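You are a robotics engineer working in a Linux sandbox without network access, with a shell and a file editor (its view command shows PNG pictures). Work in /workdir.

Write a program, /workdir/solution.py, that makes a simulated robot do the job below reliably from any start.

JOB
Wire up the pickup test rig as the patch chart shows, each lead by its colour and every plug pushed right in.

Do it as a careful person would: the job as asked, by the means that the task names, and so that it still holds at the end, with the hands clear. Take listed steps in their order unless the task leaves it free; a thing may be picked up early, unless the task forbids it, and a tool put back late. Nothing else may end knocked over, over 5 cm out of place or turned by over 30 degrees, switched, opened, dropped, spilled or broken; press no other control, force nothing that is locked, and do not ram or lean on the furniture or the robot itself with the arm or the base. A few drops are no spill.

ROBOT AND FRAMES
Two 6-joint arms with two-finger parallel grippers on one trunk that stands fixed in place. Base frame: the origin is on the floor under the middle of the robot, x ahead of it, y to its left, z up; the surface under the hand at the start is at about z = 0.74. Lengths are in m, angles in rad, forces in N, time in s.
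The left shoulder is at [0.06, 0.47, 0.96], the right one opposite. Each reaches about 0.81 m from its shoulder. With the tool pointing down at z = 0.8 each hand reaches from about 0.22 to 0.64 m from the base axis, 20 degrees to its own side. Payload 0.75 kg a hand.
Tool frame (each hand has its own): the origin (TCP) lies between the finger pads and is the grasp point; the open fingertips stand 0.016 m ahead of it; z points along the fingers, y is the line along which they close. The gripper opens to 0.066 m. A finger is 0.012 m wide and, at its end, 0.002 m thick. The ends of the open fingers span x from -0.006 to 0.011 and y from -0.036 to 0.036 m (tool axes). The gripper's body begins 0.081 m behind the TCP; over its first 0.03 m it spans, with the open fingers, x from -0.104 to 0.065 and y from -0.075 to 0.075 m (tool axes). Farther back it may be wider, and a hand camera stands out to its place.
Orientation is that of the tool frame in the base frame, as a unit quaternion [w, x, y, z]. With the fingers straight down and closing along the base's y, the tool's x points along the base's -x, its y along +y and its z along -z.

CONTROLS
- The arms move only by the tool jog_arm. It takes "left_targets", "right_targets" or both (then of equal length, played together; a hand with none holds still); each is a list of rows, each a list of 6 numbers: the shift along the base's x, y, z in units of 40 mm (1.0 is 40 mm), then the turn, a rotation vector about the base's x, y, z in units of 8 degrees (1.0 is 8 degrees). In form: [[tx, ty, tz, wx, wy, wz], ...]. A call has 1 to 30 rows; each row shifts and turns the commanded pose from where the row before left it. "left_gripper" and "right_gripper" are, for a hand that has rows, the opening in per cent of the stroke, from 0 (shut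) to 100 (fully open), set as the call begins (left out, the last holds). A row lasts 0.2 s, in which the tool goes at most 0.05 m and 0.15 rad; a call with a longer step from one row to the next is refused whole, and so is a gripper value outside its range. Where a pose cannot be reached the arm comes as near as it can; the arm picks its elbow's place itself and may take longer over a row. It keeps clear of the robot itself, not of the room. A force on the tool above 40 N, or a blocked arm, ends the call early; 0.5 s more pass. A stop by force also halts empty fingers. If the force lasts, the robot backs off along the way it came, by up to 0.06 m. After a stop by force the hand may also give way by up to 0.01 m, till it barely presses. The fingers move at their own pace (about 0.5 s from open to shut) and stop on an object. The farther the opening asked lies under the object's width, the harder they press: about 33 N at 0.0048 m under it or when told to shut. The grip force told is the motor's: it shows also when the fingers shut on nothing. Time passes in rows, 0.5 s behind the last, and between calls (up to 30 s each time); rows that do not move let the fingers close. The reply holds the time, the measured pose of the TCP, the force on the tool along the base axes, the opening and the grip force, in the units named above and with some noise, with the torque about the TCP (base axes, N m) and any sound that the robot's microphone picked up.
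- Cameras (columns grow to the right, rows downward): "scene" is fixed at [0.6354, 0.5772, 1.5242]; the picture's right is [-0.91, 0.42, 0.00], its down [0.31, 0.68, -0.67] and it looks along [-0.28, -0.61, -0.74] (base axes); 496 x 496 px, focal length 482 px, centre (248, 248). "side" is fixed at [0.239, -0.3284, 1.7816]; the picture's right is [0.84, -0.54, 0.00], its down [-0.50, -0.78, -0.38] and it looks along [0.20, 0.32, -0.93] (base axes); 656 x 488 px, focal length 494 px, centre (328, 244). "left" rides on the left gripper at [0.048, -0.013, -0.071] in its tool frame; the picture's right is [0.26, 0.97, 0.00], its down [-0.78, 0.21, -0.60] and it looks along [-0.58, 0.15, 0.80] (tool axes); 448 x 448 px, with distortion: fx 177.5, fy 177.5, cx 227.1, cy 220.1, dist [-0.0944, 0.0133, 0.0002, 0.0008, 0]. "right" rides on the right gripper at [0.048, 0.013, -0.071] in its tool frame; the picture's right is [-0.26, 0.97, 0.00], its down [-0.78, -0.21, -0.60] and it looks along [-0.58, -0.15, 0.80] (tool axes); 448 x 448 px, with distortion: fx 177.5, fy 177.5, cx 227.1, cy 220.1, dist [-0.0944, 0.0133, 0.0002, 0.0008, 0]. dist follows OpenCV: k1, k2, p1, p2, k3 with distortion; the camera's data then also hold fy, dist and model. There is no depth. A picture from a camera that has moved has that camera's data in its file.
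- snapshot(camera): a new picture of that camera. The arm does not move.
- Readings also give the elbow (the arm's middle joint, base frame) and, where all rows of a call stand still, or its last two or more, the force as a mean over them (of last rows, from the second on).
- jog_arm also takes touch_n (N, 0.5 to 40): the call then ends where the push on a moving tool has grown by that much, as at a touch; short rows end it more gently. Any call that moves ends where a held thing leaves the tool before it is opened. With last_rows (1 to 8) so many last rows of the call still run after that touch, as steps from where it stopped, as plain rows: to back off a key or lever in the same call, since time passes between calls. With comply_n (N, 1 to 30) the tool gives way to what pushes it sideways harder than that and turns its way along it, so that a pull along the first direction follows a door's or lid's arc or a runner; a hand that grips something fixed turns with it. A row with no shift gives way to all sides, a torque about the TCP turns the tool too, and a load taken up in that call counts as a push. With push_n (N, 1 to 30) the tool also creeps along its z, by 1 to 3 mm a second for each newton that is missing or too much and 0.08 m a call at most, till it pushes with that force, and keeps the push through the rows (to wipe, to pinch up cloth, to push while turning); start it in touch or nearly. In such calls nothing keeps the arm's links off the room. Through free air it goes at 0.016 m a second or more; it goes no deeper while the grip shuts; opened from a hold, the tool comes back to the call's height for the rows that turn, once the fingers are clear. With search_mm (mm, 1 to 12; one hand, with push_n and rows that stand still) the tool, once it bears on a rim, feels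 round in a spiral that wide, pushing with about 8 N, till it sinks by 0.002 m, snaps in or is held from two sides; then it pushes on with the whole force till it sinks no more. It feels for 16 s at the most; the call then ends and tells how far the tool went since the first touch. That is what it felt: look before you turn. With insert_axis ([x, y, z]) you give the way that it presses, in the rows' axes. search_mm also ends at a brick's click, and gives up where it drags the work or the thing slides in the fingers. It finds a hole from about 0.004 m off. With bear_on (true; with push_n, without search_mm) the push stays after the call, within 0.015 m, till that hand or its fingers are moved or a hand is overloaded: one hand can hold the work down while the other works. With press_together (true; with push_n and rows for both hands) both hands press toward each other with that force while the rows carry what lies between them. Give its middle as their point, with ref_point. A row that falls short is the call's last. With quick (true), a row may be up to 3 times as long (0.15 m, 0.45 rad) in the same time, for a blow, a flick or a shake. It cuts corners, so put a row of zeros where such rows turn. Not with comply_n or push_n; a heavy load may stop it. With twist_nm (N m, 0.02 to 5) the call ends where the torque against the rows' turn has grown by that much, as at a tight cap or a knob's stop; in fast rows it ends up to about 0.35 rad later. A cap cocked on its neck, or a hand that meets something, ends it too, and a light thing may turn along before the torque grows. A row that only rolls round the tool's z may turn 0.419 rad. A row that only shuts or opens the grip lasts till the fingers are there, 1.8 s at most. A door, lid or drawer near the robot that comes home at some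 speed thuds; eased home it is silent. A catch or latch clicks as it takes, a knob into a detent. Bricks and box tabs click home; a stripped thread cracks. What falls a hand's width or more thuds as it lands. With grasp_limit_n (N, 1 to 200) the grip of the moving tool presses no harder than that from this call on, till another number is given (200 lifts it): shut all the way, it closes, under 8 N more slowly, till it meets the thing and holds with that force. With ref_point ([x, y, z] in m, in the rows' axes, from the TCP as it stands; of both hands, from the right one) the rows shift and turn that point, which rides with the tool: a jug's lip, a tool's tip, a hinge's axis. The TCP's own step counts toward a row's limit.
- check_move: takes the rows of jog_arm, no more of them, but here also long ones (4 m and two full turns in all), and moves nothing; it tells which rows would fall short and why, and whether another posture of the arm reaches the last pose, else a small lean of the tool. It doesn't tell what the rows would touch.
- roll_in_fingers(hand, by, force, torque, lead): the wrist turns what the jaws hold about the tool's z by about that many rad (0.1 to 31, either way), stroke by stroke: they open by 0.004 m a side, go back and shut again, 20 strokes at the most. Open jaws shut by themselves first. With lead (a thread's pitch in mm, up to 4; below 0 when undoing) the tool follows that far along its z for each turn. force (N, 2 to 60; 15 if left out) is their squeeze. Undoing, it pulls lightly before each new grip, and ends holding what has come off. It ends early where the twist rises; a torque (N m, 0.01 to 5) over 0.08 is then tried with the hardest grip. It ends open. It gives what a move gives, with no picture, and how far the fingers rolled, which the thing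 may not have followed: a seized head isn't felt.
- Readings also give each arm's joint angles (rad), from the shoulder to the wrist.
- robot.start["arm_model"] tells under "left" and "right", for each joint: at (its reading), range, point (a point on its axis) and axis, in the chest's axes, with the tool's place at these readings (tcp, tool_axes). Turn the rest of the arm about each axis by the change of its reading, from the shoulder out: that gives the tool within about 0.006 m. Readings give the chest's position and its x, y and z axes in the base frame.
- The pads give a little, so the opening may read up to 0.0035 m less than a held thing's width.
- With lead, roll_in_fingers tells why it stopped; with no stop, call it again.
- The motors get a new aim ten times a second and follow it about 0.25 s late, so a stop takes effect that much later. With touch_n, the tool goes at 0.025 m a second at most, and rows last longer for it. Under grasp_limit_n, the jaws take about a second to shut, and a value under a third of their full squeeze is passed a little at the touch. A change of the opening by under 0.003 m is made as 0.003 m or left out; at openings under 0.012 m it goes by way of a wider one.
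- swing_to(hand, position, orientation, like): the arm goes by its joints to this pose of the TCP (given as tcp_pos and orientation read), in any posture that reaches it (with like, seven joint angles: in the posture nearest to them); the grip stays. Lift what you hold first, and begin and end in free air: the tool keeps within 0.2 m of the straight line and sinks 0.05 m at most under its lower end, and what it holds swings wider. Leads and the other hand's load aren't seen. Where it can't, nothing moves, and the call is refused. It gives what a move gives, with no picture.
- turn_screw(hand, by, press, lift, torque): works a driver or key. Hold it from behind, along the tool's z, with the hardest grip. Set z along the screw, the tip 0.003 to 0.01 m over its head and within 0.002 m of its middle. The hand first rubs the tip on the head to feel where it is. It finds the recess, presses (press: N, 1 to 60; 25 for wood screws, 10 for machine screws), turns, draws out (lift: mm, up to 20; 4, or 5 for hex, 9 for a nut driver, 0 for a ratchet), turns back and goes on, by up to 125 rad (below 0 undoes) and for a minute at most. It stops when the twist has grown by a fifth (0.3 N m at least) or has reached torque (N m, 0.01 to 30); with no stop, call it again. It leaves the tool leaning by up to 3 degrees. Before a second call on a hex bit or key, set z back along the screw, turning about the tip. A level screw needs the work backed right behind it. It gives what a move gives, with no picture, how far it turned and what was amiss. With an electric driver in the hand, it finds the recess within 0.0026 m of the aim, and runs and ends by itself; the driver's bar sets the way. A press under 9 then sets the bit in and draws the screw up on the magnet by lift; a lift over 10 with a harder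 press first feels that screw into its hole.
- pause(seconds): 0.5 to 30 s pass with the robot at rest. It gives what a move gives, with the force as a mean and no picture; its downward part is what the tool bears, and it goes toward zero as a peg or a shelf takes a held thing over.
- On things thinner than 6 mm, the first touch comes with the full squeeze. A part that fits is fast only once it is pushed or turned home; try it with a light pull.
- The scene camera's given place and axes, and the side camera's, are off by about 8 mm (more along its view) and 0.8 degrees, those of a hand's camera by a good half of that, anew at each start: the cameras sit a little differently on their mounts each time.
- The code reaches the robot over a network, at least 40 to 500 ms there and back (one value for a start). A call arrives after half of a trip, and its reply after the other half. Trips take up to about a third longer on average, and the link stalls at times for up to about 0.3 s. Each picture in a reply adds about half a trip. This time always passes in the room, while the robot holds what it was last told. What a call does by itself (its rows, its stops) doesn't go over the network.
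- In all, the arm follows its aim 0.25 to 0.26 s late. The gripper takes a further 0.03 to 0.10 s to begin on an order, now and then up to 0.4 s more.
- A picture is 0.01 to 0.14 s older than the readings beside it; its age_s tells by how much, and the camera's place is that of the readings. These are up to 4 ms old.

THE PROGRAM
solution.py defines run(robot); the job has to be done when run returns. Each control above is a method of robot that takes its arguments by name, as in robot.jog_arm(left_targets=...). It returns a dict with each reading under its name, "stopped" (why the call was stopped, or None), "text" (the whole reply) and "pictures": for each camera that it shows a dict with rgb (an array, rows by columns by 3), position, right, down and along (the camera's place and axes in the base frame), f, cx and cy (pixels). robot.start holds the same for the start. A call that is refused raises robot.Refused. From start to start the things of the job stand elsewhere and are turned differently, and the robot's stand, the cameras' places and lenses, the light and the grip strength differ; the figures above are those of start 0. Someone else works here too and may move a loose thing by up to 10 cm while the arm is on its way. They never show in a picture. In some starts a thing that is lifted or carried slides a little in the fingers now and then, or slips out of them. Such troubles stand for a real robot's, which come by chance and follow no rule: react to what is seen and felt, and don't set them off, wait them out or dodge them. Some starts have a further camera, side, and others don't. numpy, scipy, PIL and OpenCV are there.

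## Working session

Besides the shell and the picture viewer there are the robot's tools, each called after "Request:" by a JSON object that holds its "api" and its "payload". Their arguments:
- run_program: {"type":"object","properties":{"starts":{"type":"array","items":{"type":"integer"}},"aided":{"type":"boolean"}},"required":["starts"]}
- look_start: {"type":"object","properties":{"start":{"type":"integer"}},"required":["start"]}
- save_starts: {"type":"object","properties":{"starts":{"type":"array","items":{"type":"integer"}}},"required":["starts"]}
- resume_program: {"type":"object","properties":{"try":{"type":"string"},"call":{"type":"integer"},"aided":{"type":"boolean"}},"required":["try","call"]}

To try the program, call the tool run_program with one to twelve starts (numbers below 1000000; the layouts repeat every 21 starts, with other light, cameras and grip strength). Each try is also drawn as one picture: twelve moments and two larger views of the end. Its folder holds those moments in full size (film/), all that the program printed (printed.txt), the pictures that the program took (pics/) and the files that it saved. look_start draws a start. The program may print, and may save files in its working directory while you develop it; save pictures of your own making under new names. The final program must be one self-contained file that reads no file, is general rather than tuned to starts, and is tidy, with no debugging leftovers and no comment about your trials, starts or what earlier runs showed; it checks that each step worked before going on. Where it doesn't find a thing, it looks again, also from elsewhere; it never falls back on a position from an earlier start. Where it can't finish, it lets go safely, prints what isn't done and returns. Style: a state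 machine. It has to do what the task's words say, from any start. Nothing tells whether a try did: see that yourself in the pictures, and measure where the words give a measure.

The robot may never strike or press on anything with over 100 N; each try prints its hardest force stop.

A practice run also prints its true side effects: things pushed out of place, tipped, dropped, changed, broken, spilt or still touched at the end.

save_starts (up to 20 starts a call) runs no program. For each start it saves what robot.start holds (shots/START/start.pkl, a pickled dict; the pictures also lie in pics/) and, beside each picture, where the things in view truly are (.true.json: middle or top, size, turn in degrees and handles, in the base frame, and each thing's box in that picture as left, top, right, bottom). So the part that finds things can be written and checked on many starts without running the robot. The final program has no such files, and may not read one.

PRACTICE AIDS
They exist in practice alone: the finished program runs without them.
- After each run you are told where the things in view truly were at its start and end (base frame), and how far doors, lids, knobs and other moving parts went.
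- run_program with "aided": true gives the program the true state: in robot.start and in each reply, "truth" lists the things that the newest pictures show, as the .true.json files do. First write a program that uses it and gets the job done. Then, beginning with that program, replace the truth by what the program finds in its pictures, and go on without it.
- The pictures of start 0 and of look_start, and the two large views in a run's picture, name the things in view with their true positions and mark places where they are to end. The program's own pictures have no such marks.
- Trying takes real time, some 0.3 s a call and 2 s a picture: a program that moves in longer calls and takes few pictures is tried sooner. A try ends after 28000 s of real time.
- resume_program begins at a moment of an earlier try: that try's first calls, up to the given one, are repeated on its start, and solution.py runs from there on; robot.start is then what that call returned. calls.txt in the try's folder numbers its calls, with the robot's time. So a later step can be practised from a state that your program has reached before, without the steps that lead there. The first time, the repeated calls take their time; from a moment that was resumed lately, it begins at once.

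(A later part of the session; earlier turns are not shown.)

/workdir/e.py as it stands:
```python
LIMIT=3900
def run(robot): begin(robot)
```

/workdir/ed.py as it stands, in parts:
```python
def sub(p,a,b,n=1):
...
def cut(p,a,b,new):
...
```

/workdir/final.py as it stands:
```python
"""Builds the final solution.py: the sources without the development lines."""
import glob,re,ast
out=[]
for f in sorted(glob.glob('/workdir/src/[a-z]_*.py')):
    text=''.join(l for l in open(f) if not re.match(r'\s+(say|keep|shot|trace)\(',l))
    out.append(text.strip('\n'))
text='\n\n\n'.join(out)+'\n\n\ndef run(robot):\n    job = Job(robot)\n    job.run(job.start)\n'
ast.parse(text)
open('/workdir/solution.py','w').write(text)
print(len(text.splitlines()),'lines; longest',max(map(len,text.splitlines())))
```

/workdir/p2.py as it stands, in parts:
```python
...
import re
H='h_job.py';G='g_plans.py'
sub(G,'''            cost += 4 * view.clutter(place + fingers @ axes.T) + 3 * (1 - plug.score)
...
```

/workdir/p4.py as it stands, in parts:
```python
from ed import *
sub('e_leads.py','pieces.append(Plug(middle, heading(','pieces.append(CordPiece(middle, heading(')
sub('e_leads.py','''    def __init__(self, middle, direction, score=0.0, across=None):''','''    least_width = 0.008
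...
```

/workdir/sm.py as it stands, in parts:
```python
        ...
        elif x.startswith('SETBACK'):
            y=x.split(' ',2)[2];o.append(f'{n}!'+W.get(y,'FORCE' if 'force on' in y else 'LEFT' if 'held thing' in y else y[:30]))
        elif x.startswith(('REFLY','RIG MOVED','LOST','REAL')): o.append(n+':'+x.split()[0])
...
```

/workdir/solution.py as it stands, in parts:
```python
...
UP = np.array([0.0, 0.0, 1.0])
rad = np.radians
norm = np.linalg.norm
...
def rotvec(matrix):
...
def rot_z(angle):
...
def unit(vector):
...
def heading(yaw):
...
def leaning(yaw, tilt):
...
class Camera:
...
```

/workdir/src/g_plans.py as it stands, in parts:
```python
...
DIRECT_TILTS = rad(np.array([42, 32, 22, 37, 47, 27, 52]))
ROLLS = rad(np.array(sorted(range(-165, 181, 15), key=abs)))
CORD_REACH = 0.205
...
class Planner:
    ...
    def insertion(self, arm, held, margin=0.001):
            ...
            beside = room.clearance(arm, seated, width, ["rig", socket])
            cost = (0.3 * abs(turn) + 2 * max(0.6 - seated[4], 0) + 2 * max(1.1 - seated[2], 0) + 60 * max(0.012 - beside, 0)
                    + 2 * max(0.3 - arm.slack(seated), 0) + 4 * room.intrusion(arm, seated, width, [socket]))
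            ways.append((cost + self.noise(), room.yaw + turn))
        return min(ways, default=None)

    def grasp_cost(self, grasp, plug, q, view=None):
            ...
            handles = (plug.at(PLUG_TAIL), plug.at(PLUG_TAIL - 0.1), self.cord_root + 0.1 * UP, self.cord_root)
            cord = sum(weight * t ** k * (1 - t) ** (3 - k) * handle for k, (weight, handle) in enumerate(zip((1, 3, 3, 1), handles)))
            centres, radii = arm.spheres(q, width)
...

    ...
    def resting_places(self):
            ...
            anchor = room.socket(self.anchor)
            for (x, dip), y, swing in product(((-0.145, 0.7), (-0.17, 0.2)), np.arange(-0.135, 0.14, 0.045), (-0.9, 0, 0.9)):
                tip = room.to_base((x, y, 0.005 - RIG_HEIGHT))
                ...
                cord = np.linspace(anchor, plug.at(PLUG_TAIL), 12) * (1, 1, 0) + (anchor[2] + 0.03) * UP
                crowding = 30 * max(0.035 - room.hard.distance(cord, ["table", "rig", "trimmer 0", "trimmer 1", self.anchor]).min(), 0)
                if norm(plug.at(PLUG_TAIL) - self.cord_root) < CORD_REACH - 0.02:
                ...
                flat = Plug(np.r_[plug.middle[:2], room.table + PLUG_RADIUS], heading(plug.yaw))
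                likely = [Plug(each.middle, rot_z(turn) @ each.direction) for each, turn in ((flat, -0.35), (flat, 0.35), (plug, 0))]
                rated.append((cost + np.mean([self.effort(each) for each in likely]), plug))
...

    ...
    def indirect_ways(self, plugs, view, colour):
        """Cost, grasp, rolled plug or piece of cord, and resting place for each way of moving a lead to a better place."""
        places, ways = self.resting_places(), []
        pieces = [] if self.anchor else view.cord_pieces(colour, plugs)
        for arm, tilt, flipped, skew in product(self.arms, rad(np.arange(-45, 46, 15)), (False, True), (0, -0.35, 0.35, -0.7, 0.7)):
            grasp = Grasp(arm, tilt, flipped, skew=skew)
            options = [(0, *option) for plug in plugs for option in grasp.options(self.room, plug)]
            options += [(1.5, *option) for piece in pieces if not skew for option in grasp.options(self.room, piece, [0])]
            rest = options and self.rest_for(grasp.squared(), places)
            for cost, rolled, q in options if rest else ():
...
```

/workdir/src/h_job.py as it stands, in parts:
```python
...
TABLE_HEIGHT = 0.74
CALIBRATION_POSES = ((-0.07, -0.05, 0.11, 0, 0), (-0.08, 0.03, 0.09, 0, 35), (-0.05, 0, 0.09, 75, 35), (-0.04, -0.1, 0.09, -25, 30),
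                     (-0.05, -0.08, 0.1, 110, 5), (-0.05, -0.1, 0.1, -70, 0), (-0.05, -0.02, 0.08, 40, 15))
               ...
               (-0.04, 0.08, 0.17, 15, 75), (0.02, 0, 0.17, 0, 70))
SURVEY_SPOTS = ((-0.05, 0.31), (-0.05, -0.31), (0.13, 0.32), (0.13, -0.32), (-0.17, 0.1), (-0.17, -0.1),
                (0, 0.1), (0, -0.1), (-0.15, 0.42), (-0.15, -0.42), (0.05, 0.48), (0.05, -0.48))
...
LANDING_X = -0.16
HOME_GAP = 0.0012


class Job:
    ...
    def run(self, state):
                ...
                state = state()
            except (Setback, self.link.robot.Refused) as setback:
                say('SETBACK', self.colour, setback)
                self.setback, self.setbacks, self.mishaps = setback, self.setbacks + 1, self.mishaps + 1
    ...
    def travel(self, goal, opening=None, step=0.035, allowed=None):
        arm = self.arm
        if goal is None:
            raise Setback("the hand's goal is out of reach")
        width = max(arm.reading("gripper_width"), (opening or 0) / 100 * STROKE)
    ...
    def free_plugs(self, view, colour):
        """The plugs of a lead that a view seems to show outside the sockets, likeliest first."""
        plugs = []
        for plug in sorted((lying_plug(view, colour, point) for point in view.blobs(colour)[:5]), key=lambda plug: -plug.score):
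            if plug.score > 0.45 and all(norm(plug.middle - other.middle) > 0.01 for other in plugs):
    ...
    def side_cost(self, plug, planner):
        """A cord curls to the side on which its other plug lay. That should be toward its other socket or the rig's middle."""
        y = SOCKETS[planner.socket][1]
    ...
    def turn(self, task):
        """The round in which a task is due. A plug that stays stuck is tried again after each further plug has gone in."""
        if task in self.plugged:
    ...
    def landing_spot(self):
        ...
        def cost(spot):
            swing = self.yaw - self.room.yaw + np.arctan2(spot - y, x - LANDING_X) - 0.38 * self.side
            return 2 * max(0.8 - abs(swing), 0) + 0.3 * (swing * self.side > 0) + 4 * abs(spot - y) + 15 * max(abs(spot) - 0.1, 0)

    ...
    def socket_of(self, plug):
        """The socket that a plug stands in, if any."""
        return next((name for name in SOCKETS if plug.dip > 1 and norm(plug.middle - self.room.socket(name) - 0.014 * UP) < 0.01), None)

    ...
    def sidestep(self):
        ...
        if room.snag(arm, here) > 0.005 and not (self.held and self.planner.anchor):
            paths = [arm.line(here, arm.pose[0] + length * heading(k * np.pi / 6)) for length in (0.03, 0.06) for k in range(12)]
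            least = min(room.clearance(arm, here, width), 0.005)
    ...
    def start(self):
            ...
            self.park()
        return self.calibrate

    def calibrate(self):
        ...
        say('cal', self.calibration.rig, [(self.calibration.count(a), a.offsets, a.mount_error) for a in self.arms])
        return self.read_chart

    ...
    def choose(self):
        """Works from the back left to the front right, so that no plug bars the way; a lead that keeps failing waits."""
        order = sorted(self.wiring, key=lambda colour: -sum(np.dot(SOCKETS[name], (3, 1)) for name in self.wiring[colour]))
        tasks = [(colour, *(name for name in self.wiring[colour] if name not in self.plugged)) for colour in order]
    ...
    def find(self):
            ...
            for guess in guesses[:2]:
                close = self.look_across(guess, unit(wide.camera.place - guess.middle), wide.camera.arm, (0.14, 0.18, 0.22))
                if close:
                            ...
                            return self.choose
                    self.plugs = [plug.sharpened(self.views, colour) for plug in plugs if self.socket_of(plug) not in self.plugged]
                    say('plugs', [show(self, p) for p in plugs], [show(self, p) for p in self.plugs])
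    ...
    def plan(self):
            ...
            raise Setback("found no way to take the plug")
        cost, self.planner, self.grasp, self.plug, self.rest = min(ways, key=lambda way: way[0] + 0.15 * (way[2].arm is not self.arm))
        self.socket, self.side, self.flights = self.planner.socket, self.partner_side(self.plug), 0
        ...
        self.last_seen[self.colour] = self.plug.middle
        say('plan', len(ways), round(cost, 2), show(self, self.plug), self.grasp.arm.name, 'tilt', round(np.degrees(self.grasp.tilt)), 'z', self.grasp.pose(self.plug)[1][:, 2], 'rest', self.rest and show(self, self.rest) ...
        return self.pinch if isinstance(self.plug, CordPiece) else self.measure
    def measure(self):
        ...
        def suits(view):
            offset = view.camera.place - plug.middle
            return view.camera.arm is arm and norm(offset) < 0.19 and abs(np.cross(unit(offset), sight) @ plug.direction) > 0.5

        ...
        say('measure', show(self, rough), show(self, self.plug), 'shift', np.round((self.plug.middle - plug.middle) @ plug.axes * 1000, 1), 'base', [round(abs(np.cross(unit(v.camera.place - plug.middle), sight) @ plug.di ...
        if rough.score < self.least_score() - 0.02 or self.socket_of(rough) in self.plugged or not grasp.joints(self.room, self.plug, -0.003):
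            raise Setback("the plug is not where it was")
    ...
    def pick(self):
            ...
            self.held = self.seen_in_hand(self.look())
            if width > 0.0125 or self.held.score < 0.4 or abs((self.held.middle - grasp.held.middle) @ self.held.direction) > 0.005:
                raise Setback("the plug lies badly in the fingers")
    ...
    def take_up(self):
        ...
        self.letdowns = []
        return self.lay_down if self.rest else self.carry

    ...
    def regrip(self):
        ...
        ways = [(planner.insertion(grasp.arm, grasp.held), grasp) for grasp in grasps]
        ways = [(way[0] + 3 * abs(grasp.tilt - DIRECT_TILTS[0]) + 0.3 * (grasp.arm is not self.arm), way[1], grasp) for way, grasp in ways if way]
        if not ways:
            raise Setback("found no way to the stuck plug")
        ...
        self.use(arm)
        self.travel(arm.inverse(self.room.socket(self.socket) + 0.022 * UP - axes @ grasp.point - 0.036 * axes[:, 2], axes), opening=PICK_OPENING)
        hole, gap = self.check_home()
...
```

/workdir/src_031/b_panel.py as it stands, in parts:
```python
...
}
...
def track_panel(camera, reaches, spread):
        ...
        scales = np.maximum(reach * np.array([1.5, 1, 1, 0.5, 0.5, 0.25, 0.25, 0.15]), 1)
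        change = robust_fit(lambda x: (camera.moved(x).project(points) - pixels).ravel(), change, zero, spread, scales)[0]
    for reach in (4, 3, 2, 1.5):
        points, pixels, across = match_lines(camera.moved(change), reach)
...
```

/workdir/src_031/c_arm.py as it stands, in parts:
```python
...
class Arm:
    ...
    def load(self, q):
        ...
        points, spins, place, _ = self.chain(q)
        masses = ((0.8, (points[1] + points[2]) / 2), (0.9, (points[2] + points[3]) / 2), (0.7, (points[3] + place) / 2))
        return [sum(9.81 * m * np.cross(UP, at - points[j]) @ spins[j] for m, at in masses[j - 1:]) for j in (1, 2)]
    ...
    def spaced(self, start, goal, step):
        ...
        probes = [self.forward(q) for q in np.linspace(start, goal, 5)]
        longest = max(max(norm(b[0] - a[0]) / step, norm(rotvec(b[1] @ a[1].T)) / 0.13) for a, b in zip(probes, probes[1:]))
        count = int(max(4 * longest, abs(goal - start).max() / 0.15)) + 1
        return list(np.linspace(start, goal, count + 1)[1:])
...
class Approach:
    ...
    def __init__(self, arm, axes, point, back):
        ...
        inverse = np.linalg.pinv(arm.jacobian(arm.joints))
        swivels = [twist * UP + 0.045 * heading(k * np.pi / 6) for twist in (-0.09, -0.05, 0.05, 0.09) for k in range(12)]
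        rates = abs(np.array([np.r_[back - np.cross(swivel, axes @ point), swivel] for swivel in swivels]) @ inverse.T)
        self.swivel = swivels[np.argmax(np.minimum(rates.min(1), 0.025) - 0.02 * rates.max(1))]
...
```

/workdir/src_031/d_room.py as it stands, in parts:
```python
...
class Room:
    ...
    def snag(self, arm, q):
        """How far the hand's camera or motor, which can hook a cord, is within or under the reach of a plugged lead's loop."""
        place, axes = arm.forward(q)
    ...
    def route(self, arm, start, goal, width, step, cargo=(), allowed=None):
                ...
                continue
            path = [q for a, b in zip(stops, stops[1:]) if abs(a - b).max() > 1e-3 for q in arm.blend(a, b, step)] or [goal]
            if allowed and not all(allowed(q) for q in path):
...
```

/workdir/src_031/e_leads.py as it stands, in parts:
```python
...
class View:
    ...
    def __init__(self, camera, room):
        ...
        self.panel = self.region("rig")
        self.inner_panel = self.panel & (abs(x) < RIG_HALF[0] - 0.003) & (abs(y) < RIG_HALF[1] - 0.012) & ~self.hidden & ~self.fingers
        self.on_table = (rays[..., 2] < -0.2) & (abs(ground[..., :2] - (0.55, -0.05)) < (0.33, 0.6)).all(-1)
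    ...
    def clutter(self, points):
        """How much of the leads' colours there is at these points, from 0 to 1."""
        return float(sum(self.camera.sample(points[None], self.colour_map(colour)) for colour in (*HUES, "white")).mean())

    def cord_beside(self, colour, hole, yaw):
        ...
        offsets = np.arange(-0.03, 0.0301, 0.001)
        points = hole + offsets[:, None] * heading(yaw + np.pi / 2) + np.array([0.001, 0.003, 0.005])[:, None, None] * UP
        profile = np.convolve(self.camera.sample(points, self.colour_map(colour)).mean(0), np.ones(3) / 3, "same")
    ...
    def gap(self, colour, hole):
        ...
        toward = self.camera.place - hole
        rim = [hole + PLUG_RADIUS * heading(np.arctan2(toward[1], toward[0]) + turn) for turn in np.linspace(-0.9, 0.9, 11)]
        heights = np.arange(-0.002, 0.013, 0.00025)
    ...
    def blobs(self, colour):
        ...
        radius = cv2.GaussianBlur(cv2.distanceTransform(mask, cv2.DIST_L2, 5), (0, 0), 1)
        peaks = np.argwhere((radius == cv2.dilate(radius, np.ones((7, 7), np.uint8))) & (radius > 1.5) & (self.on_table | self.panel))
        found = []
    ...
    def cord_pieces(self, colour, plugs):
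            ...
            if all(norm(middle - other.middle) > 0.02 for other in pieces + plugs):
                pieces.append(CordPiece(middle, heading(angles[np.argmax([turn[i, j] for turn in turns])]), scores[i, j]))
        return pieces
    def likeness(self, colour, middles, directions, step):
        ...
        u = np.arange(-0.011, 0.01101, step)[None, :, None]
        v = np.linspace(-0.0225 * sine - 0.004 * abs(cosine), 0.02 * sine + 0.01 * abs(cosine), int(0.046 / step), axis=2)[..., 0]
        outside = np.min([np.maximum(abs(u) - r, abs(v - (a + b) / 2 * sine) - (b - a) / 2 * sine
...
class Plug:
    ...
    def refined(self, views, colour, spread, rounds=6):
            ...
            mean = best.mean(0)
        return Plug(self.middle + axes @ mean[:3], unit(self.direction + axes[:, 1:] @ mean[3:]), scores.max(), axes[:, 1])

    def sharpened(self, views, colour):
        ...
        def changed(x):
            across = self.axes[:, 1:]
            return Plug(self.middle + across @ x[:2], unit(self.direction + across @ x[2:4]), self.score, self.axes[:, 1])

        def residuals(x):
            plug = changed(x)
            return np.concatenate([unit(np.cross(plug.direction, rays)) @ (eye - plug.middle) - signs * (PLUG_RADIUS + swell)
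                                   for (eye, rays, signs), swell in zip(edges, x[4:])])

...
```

```bash
cd /workdir; cat > p3.py <<'E'
from ed import *
B,C,D,E,G,H='b_panel.py','c_arm.py','d_room.py','e_leads.py','g_plans.py','h_job.py'
sub(B,"change = robust_fit(lambda x: (camera.moved(x).project(points) - pixels).ravel(), change, zero, spread, scales)[0]",
"change = robust_fit(lambda x: (camera.moved(x).project(points) - pixels).ravel(),\n                            change, zero, spread, scales)[0]")
sub(C,"masses = ((0.8, (points[1] + points[2]) / 2), (0.9, (points[2] + points[3]) / 2), (0.7, (points[3] + place) / 2))",
"shoulder, elbow, wrist = points[1:4]\n        masses = ((0.8, (shoulder + elbow) / 2), (0.9, (elbow + wrist) / 2), (0.7, (wrist + place) / 2))")
sub(C,"norm(rotvec(b[1] @ a[1].T)) / 0.13) for a, b in zip(probes, probes[1:]))","norm(rotvec(b[1] @ a[1].T)) / 0.13)\n                      for a, b in zip(probes, probes[1:]))")
sub(C,"swivels = [twist * UP + 0.045 * heading(k * np.pi / 6) for twist","swivels = [twist * UP + 0.045 * heading(k * np.pi / 6)\n                   for twist")
sub(D,"How far the hand's camera or motor, which can hook a cord, is within or under the reach of a plugged lead's loop.","How far the hand's camera or motor, which can hook a cord, is within or under a plugged lead's loop.")
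sub(D,"path = [q for a, b in zip(stops, stops[1:]) if abs(a - b).max() > 1e-3 for q in arm.blend(a, b, step)] or [goal]",
"legs = [(a, b) for a, b in zip(stops, stops[1:]) if abs(a - b).max() > 1e-3]\n            path = [q for a, b in legs for q in arm.blend(a, b, step)] or [goal]")
sub(E,"self.inner_panel = self.panel & (abs(x) < RIG_HALF[0] - 0.003) & (abs(y) < RIG_HALF[1] - 0.012) & ~self.hidden & ~self.fingers",
"inner = (abs(x) < RIG_HALF[0] - 0.003) & (abs(y) < RIG_HALF[1] - 0.012)\n        self.inner_panel = self.panel & inner & ~self.hidden & ~self.fingers")
sub(E,'return float(sum(self.camera.sample(points[None], self.colour_map(colour)) for colour in (*HUES, "white")).mean())',
'maps = [self.colour_map(colour) for colour in (*HUES, "white")]\n        return float(sum(self.camera.sample(points[None], image) for image in maps).mean())')
sub(E,"points = hole + offsets[:, None] * heading(yaw + np.pi / 2) + np.array([0.001, 0.003, 0.005])[:, None, None] * UP",
"heights = np.array([0.001, 0.003, 0.005])\n        points = hole + offsets[:, None] * heading(yaw + np.pi / 2) + heights[:, None, None] * UP")
sub(E,"        rim = [hole + PLUG_RADIUS * heading(np.arctan2(toward[1], toward[0]) + turn) for turn in np.linspace(-0.9, 0.9, 11)]",
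"        bearing = np.arctan2(toward[1], toward[0])\n        rim = [hole + PLUG_RADIUS * heading(bearing + turn) for turn in np.linspace(-0.9, 0.9, 11)]")
sub(E,"peaks = np.argwhere((radius == cv2.dilate(radius, np.ones((7, 7), np.uint8))) & (radius > 1.5) & (self.on_table | self.panel))",
"thickest = radius == cv2.dilate(radius, np.ones((7, 7), np.uint8))\n        peaks = np.argwhere(thickest & (radius > 1.5) & (self.on_table | self.panel))")
sub(E,"pieces.append(CordPiece(middle, heading(angles[np.argmax([turn[i, j] for turn in turns])]), scores[i, j]))",
"angle = angles[np.argmax([turn[i, j] for turn in turns])]\n                pieces.append(CordPiece(middle, heading(angle), scores[i, j]))")
sub(E,"v = np.linspace(-0.0225 * sine - 0.004 * abs(cosine), 0.02 * sine + 0.01 * abs(cosine), int(0.046 / step), axis=2)[..., 0]",
"ends = -0.0225 * sine - 0.004 * abs(cosine), 0.02 * sine + 0.01 * abs(cosine)\n        v = np.linspace(*ends, int(0.046 / step), axis=2)[..., 0]")
sub(E,"return Plug(self.middle + axes @ mean[:3], unit(self.direction + axes[:, 1:] @ mean[3:]), scores.max(), axes[:, 1])",
"direction = unit(self.direction + axes[:, 1:] @ mean[3:])\n        return Plug(self.middle + axes @ mean[:3], direction, scores.max(), axes[:, 1])")
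sub(E,"return Plug(self.middle + across @ x[:2], unit(self.direction + across @ x[2:4]), self.score, self.axes[:, 1])",
"return Plug(self.middle + across @ x[:2], unit(self.direction + across @ x[2:4]), self.score, across[:, 0])")
sub(E,"""            return np.concatenate([unit(np.cross(plug.direction, rays)) @ (eye - plug.middle) - signs * (PLUG_RADIUS + swell)
                                   for (eye, rays, signs), swell in zip(edges, x[4:])])""",
"""            return np.concatenate([unit(np.cross(plug.direction, rays)) @ (eye - plug.middle) - signs * radius
                                   for (eye, rays, signs), radius in zip(edges, PLUG_RADIUS + x[4:])])""")
sub(G,"""            cost = (0.3 * abs(turn) + 2 * max(0.6 - seated[4], 0) + 2 * max(1.1 - seated[2], 0) + 60 * max(0.012 - beside, 0)
                    + 2 * max(0.3 - arm.slack(seated), 0) + 4 * room.intrusion(arm, seated, width, [socket]))""",
"""            cost = (0.3 * abs(turn) + 2 * max(0.6 - seated[4], 0) + 2 * max(1.1 - seated[2], 0)
                    + 2 * max(0.3 - arm.slack(seated), 0) + 60 * max(0.012 - beside, 0)
                    + 4 * room.intrusion(arm, seated, width, [socket]))""")
sub(G,"cord = sum(weight * t ** k * (1 - t) ** (3 - k) * handle for k, (weight, handle) in enumerate(zip((1, 3, 3, 1), handles)))",
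"cord = sum(weight * t ** k * (1 - t) ** (3 - k) * handles[k] for k, weight in enumerate((1, 3, 3, 1)))")
sub(G,"""            for (x, dip), y, swing in product(((-0.145, 0.7), (-0.17, 0.2)), np.arange(-0.135, 0.14, 0.045), (-0.9, 0, 0.9)):""",
"""            flat_things = ["table", "rig", "trimmer 0", "trimmer 1", self.anchor]
            rows, columns = ((-0.145, 0.7), (-0.17, 0.2)), np.arange(-0.135, 0.14, 0.045)
            for (x, dip), y, swing in product(rows, columns, (-0.9, 0, 0.9)):""".replace("flat_things","passable"))
sub(G,'room.hard.distance(cord, ["table", "rig", "trimmer 0", "trimmer 1", self.anchor]).min()','room.hard.distance(cord, passable).min()')
sub(G,"likely = [Plug(each.middle, rot_z(turn) @ each.direction) for each, turn in ((flat, -0.35), (flat, 0.35), (plug, 0))]",
"likely = [Plug(flat.middle, rot_z(turn) @ flat.direction) for turn in (-0.35, 0.35)] + [plug]")
sub(G,"Cost, grasp, rolled plug or piece of cord, and resting place for each way of moving a lead to a better place.","Cost, grasp, rolled plug or piece of cord, and resting place for each way to a better place for a lead.")
sub(G,"for arm, tilt, flipped, skew in product(self.arms, rad(np.arange(-45, 46, 15)), (False, True), (0, -0.35, 0.35, -0.7, 0.7)):","for arm, tilt, flipped, skew in product(self.arms, DETOUR_TILTS, (False, True), DETOUR_SKEWS):")
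sub(G,"ROLLS = rad(","DETOUR_TILTS, DETOUR_SKEWS = rad(np.arange(-45, 46, 15)), (0, -0.35, 0.35, -0.7, 0.7)\nROLLS = rad(")
sub(G,"for piece in pieces if not skew for option in grasp","for piece in pieces if not skew\n                        for option in grasp")
cut(H,"CALIBRATION_POSES =","SURVEY_SPOTS =",'''# Poses of a hand, from the middle of the rig's top: x, y, z, and its yaw and tilt in degrees.
CALIBRATION_POSES = ((-0.07, -0.05, 0.11, 0, 0), (-0.08, 0.03, 0.09, 0, 35), (-0.05, 0, 0.09, 75, 35),
                     (-0.04, -0.1, 0.09, -25, 30), (-0.05, -0.08, 0.1, 110, 5), (-0.05, -0.1, 0.1, -70, 0),
                     (-0.05, -0.02, 0.08, 40, 15))
CHART_POSES = ((-0.04, 0, 0.15, 0, 72), (-0.04, -0.08, 0.15, 15, 72), (-0.08, 0.05, 0.18, -10, 68),
               (-0.04, -0.12, 0.17, -5, 75), (-0.04, 0.08, 0.17, 15, 75), (0.02, 0, 0.17, 0, 70))
''')
sub(H,"""        plugs = []
        for plug in sorted((lying_plug(view, colour, point) for point in view.blobs(colour)[:5]), key=lambda plug: -plug.score):""",
"""        fits, plugs = [lying_plug(view, colour, point) for point in view.blobs(colour)[:5]], []
        for plug in sorted(fits, key=lambda plug: -plug.score):""")
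sub(H,'''"""A cord curls to the side on which its other plug lay. That should be toward its other socket or the rig's middle."""''',
'''"""A cord curls to the side where its other plug lay: best toward its other socket or the rig's middle."""''')
sub(H,"The round in which a task is due. A plug that stays stuck is tried again after each further plug has gone in.","The round in which a task is due. A plug that stays stuck is tried again after each further plug.")
sub(H,"return 2 * max(0.8 - abs(swing), 0) + 0.3 * (swing * self.side > 0) + 4 * abs(spot - y) + 15 * max(abs(spot) - 0.1, 0)",
"return (2 * max(0.8 - abs(swing), 0) + 0.3 * (swing * self.side > 0)\n                    + 4 * abs(spot - y) + 15 * max(abs(spot) - 0.1, 0))")
sub(H,"return next((name for name in SOCKETS if plug.dip > 1 and norm(plug.middle - self.room.socket(name) - 0.014 * UP) < 0.01), None)",
"foot = plug.middle - 0.014 * UP\n        return next((name for name in SOCKETS if plug.dip > 1 and norm(foot - self.room.socket(name)) < 0.01), None)")
sub(H,"paths = [arm.line(here, arm.pose[0] + length * heading(k * np.pi / 6)) for length in (0.03, 0.06) for k in range(12)]",
"shifts = [length * heading(k * np.pi / 6) for length in (0.03, 0.06) for k in range(12)]\n            paths = [arm.line(here, arm.pose[0] + shift) for shift in shifts]")
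sub(H,"""        arm = self.arm
        for nearer in (0, 0.03, 0.06, 0.09):
            q = arm.inverse(place + nearer * unit((arm.shoulder - place) * (1, 1, 0)), leaning(arm.side * rad(yaw), rad(tilt)))""",
"""        \"\"\"Takes a picture for the calibration from place, or from as near to it as the hand reaches.\"\"\"
        arm, axes = self.arm, leaning(self.arm.side * rad(yaw), rad(tilt))
        for nearer in (0, 0.03, 0.06, 0.09):
            q = arm.inverse(place + nearer * unit((arm.shoulder - place) * (1, 1, 0)), axes)""")
sub(H,"Works from the back left to the front right, so that no plug bars the way; a lead that keeps failing waits.","Works from the back left to the front right, so that no plug bars the way; a troublesome lead waits.")
sub(H,"order = sorted(self.wiring, key=lambda colour: -sum(np.dot(SOCKETS[name], (3, 1)) for name in self.wiring[colour]))",
"ranks = {colour: sum(np.dot(SOCKETS[name], (3, 1)) for name in names) for colour, names in self.wiring.items()}\n        order = sorted(ranks, key=ranks.get, reverse=True)")
sub(H,"close = self.look_across(guess, unit(wide.camera.place - guess.middle), wide.camera.arm, (0.14, 0.18, 0.22))",
"sight = unit(wide.camera.place - guess.middle)\n                close = self.look_across(guess, sight, wide.camera.arm, (0.14, 0.18, 0.22))")
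sub(H,"self.plugs = [plug.sharpened(self.views, colour) for plug in plugs if self.socket_of(plug) not in self.plugged]",
"loose = [plug for plug in plugs if self.socket_of(plug) not in self.plugged]\n                    self.plugs = [plug.sharpened(self.views, colour) for plug in loose]")
sub(H,"cost, self.planner, self.grasp, self.plug, self.rest = min(ways, key=lambda way: way[0] + 0.15 * (way[2].arm is not self.arm))",
"chosen = min(ways, key=lambda way: way[0] + 0.15 * (way[2].arm is not self.arm))\n        self.planner, self.grasp, self.plug, self.rest = chosen[1:]")
sub(H,"say('plan', len(ways), round(cost, 2)","say('plan', len(ways), round(chosen[0], 2)")
sub(H,"return view.camera.arm is arm and norm(offset) < 0.19 and abs(np.cross(unit(offset), sight) @ plug.direction) > 0.5",
"across = abs(np.cross(unit(offset), sight) @ plug.direction)\n            return view.camera.arm is arm and norm(offset) < 0.19 and across > 0.5")
sub(H,"if rough.score < self.least_score() - 0.02 or self.socket_of(rough) in self.plugged or not grasp.joints(self.room, self.plug, -0.003):",
"loose = rough.score >= self.least_score() - 0.02 and self.socket_of(rough) not in self.plugged\n        if not (loose and grasp.joints(self.room, self.plug, -0.003)):")
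sub(H,"if width > 0.0125 or self.held.score < 0.4 or abs((self.held.middle - grasp.held.middle) @ self.held.direction) > 0.005:",
"slide = (self.held.middle - grasp.held.middle) @ self.held.direction\n            if width > 0.0125 or self.held.score < 0.4 or abs(slide) > 0.005:")
sub(H,"+ 0.3 * (grasp.arm is not self.arm), way[1], grasp) for way, grasp in ways if way]","+ 0.3 * (grasp.arm is not self.arm), way[1], grasp)\n                for way, grasp in ways if way]")
sub(H,"self.travel(arm.inverse(self.room.socket(self.socket) + 0.022 * UP - axes @ grasp.point - 0.036 * axes[:, 2], axes), opening=PICK_OPENING)",
"before = self.room.socket(self.socket) + 0.022 * UP - axes @ grasp.point - 0.036 * axes[:, 2]\n        self.travel(arm.inverse(before, axes), opening=PICK_OPENING)")
# docstrings of the states that had none
for name,doc in (("start","Brings both hands to where they are out of the way."),
  ("calibrate","Finds the rig, and each arm's errors, from pictures of the panel."),
  ("read_chart","Reads which lead goes where from the patch chart."),
  ("survey","Looks round the rig for where each lead lies."),
  ("find","Seeks the lead's loose plugs: where it was last seen, then in ever wider rounds."),
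  ("pick","Shuts the fingers on the plug, and checks how it lies in them."),
  ("take_up","Lifts what the fingers have shut on, and checks that it came along."),
  ("lay_down","Leaves the held lead at its resting place, to take it anew from there."),
  ("carry","Picks the hand's heading for the socket, and brings the plug over it."),
  ("push","Pushes the plug home."),
  ("finish","Takes the hands clear of the rig.")):
    sub(H,f"    def {name}(self):\n",f'    def {name}(self):\n        """{doc}"""\n')
E
python3 p3.py && python3 final.py && python3 undef.py solution.py; awk 'length>120{print FILENAME": "FNR": "$0}' solution.py; grep -n "^\s*#" solution.py; sed -n '/def recover/,$p' solution.py
```

```text
2135 lines; longest 120
undefined set()
self attrs set()
unused [] set() set()
13:# ---------------------------------------------------------------- geometry
138:# ---------------------------------------------------------------- the rig
139:# Panel frame: origin in the middle of the rig's top, x to its back, y to its left.
291:# ---------------------------------------------------------------- the arms
688:# ---------------------------------------------------------------- the room
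840:# ---------------------------------------------------------------- the leads
841:# Along a plug, from the middle of its barrel toward the pin.
1159:# ---------------------------------------------------------------- the chart
1160:# It shows the panel a little enlarged on a leaning board, with a dot of the lead's colour on each socket.
1211:# ---------------------------------------------------------------- plans
1388:# ---------------------------------------------------------------- putting a plug in
1501:# ---------------------------------------------------------------- the job
1504:# Poses of a hand, from the middle of the rig's top: x, y, z, and its yaw and tilt in degrees.
1546:    # ---- helpers
1787:    # ---- states
    def recover(self):
        """Frees the hand after a setback. A plug that is in its socket stays there; any other is laid down."""
        arm, insertion = self.arm, self.insertion
        if insertion and (insertion.inside or self.socket in self.plugged):
            return self.release
        self.insertion = None
        if isinstance(self.setback, HardStop) and not insertion and self.mishaps < 5:
            arm.retrace()
            self.sidestep()
        if self.held and self.held.least_width / 2 < arm.reading("gripper_width") < 0.028 and self.mishaps < 4:
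            self.lift()
            rest = self.planner.rest_for(self.grasp, self.planner.resting_places() + [self.plug])
            if rest:
                self.rest = rest[1]
                return self.lay_down
        self.held = None
        arm.grip(PICK_OPENING)
        self.withdraw()
        if self.setbacks >= MOST_SETBACKS:
            return self.finish
        return self.choose if self.wiring else self.calibrate

    def finish(self):
        """Takes the hands clear of the rig."""
        self.park()
        return None


def run(robot):
    job = Job(robot)
    job.run(job.start)
```

```bash
cd /workdir; cat > p4.py <<'E'
from ed import *
H='h_job.py'
sub(H,"except (Setback, self.link.robot.Refused) as setback:","except (Setback, self.link.robot.Refused, *FAILED_FITS) as setback:")
sub(H,"HOME_GAP = 0.0012\n","HOME_GAP = 0.0012\nFAILED_FITS = (ValueError, IndexError, cv2.error)\n")
sub(H,"say('SETBACK', self.colour, setback)","say('SETBACK', self.colour, setback, __import__('traceback').format_exc() if isinstance(setback, FAILED_FITS) else '')")
E
python3 p4.py; python3 final.py; python3 undef.py solution.py; cp -r src src_032; ./mk.sh e.py; python3 -c "import ast;ast.parse(open('solution.py').read())"; sed -i "s/y=x.split(' ',2)\[2\];/y=x.split(' ',2)[2].strip();/" sm.py
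```

```text
2136 lines; longest 120
undefined set()
self attrs set()
unused [] set() set()
```

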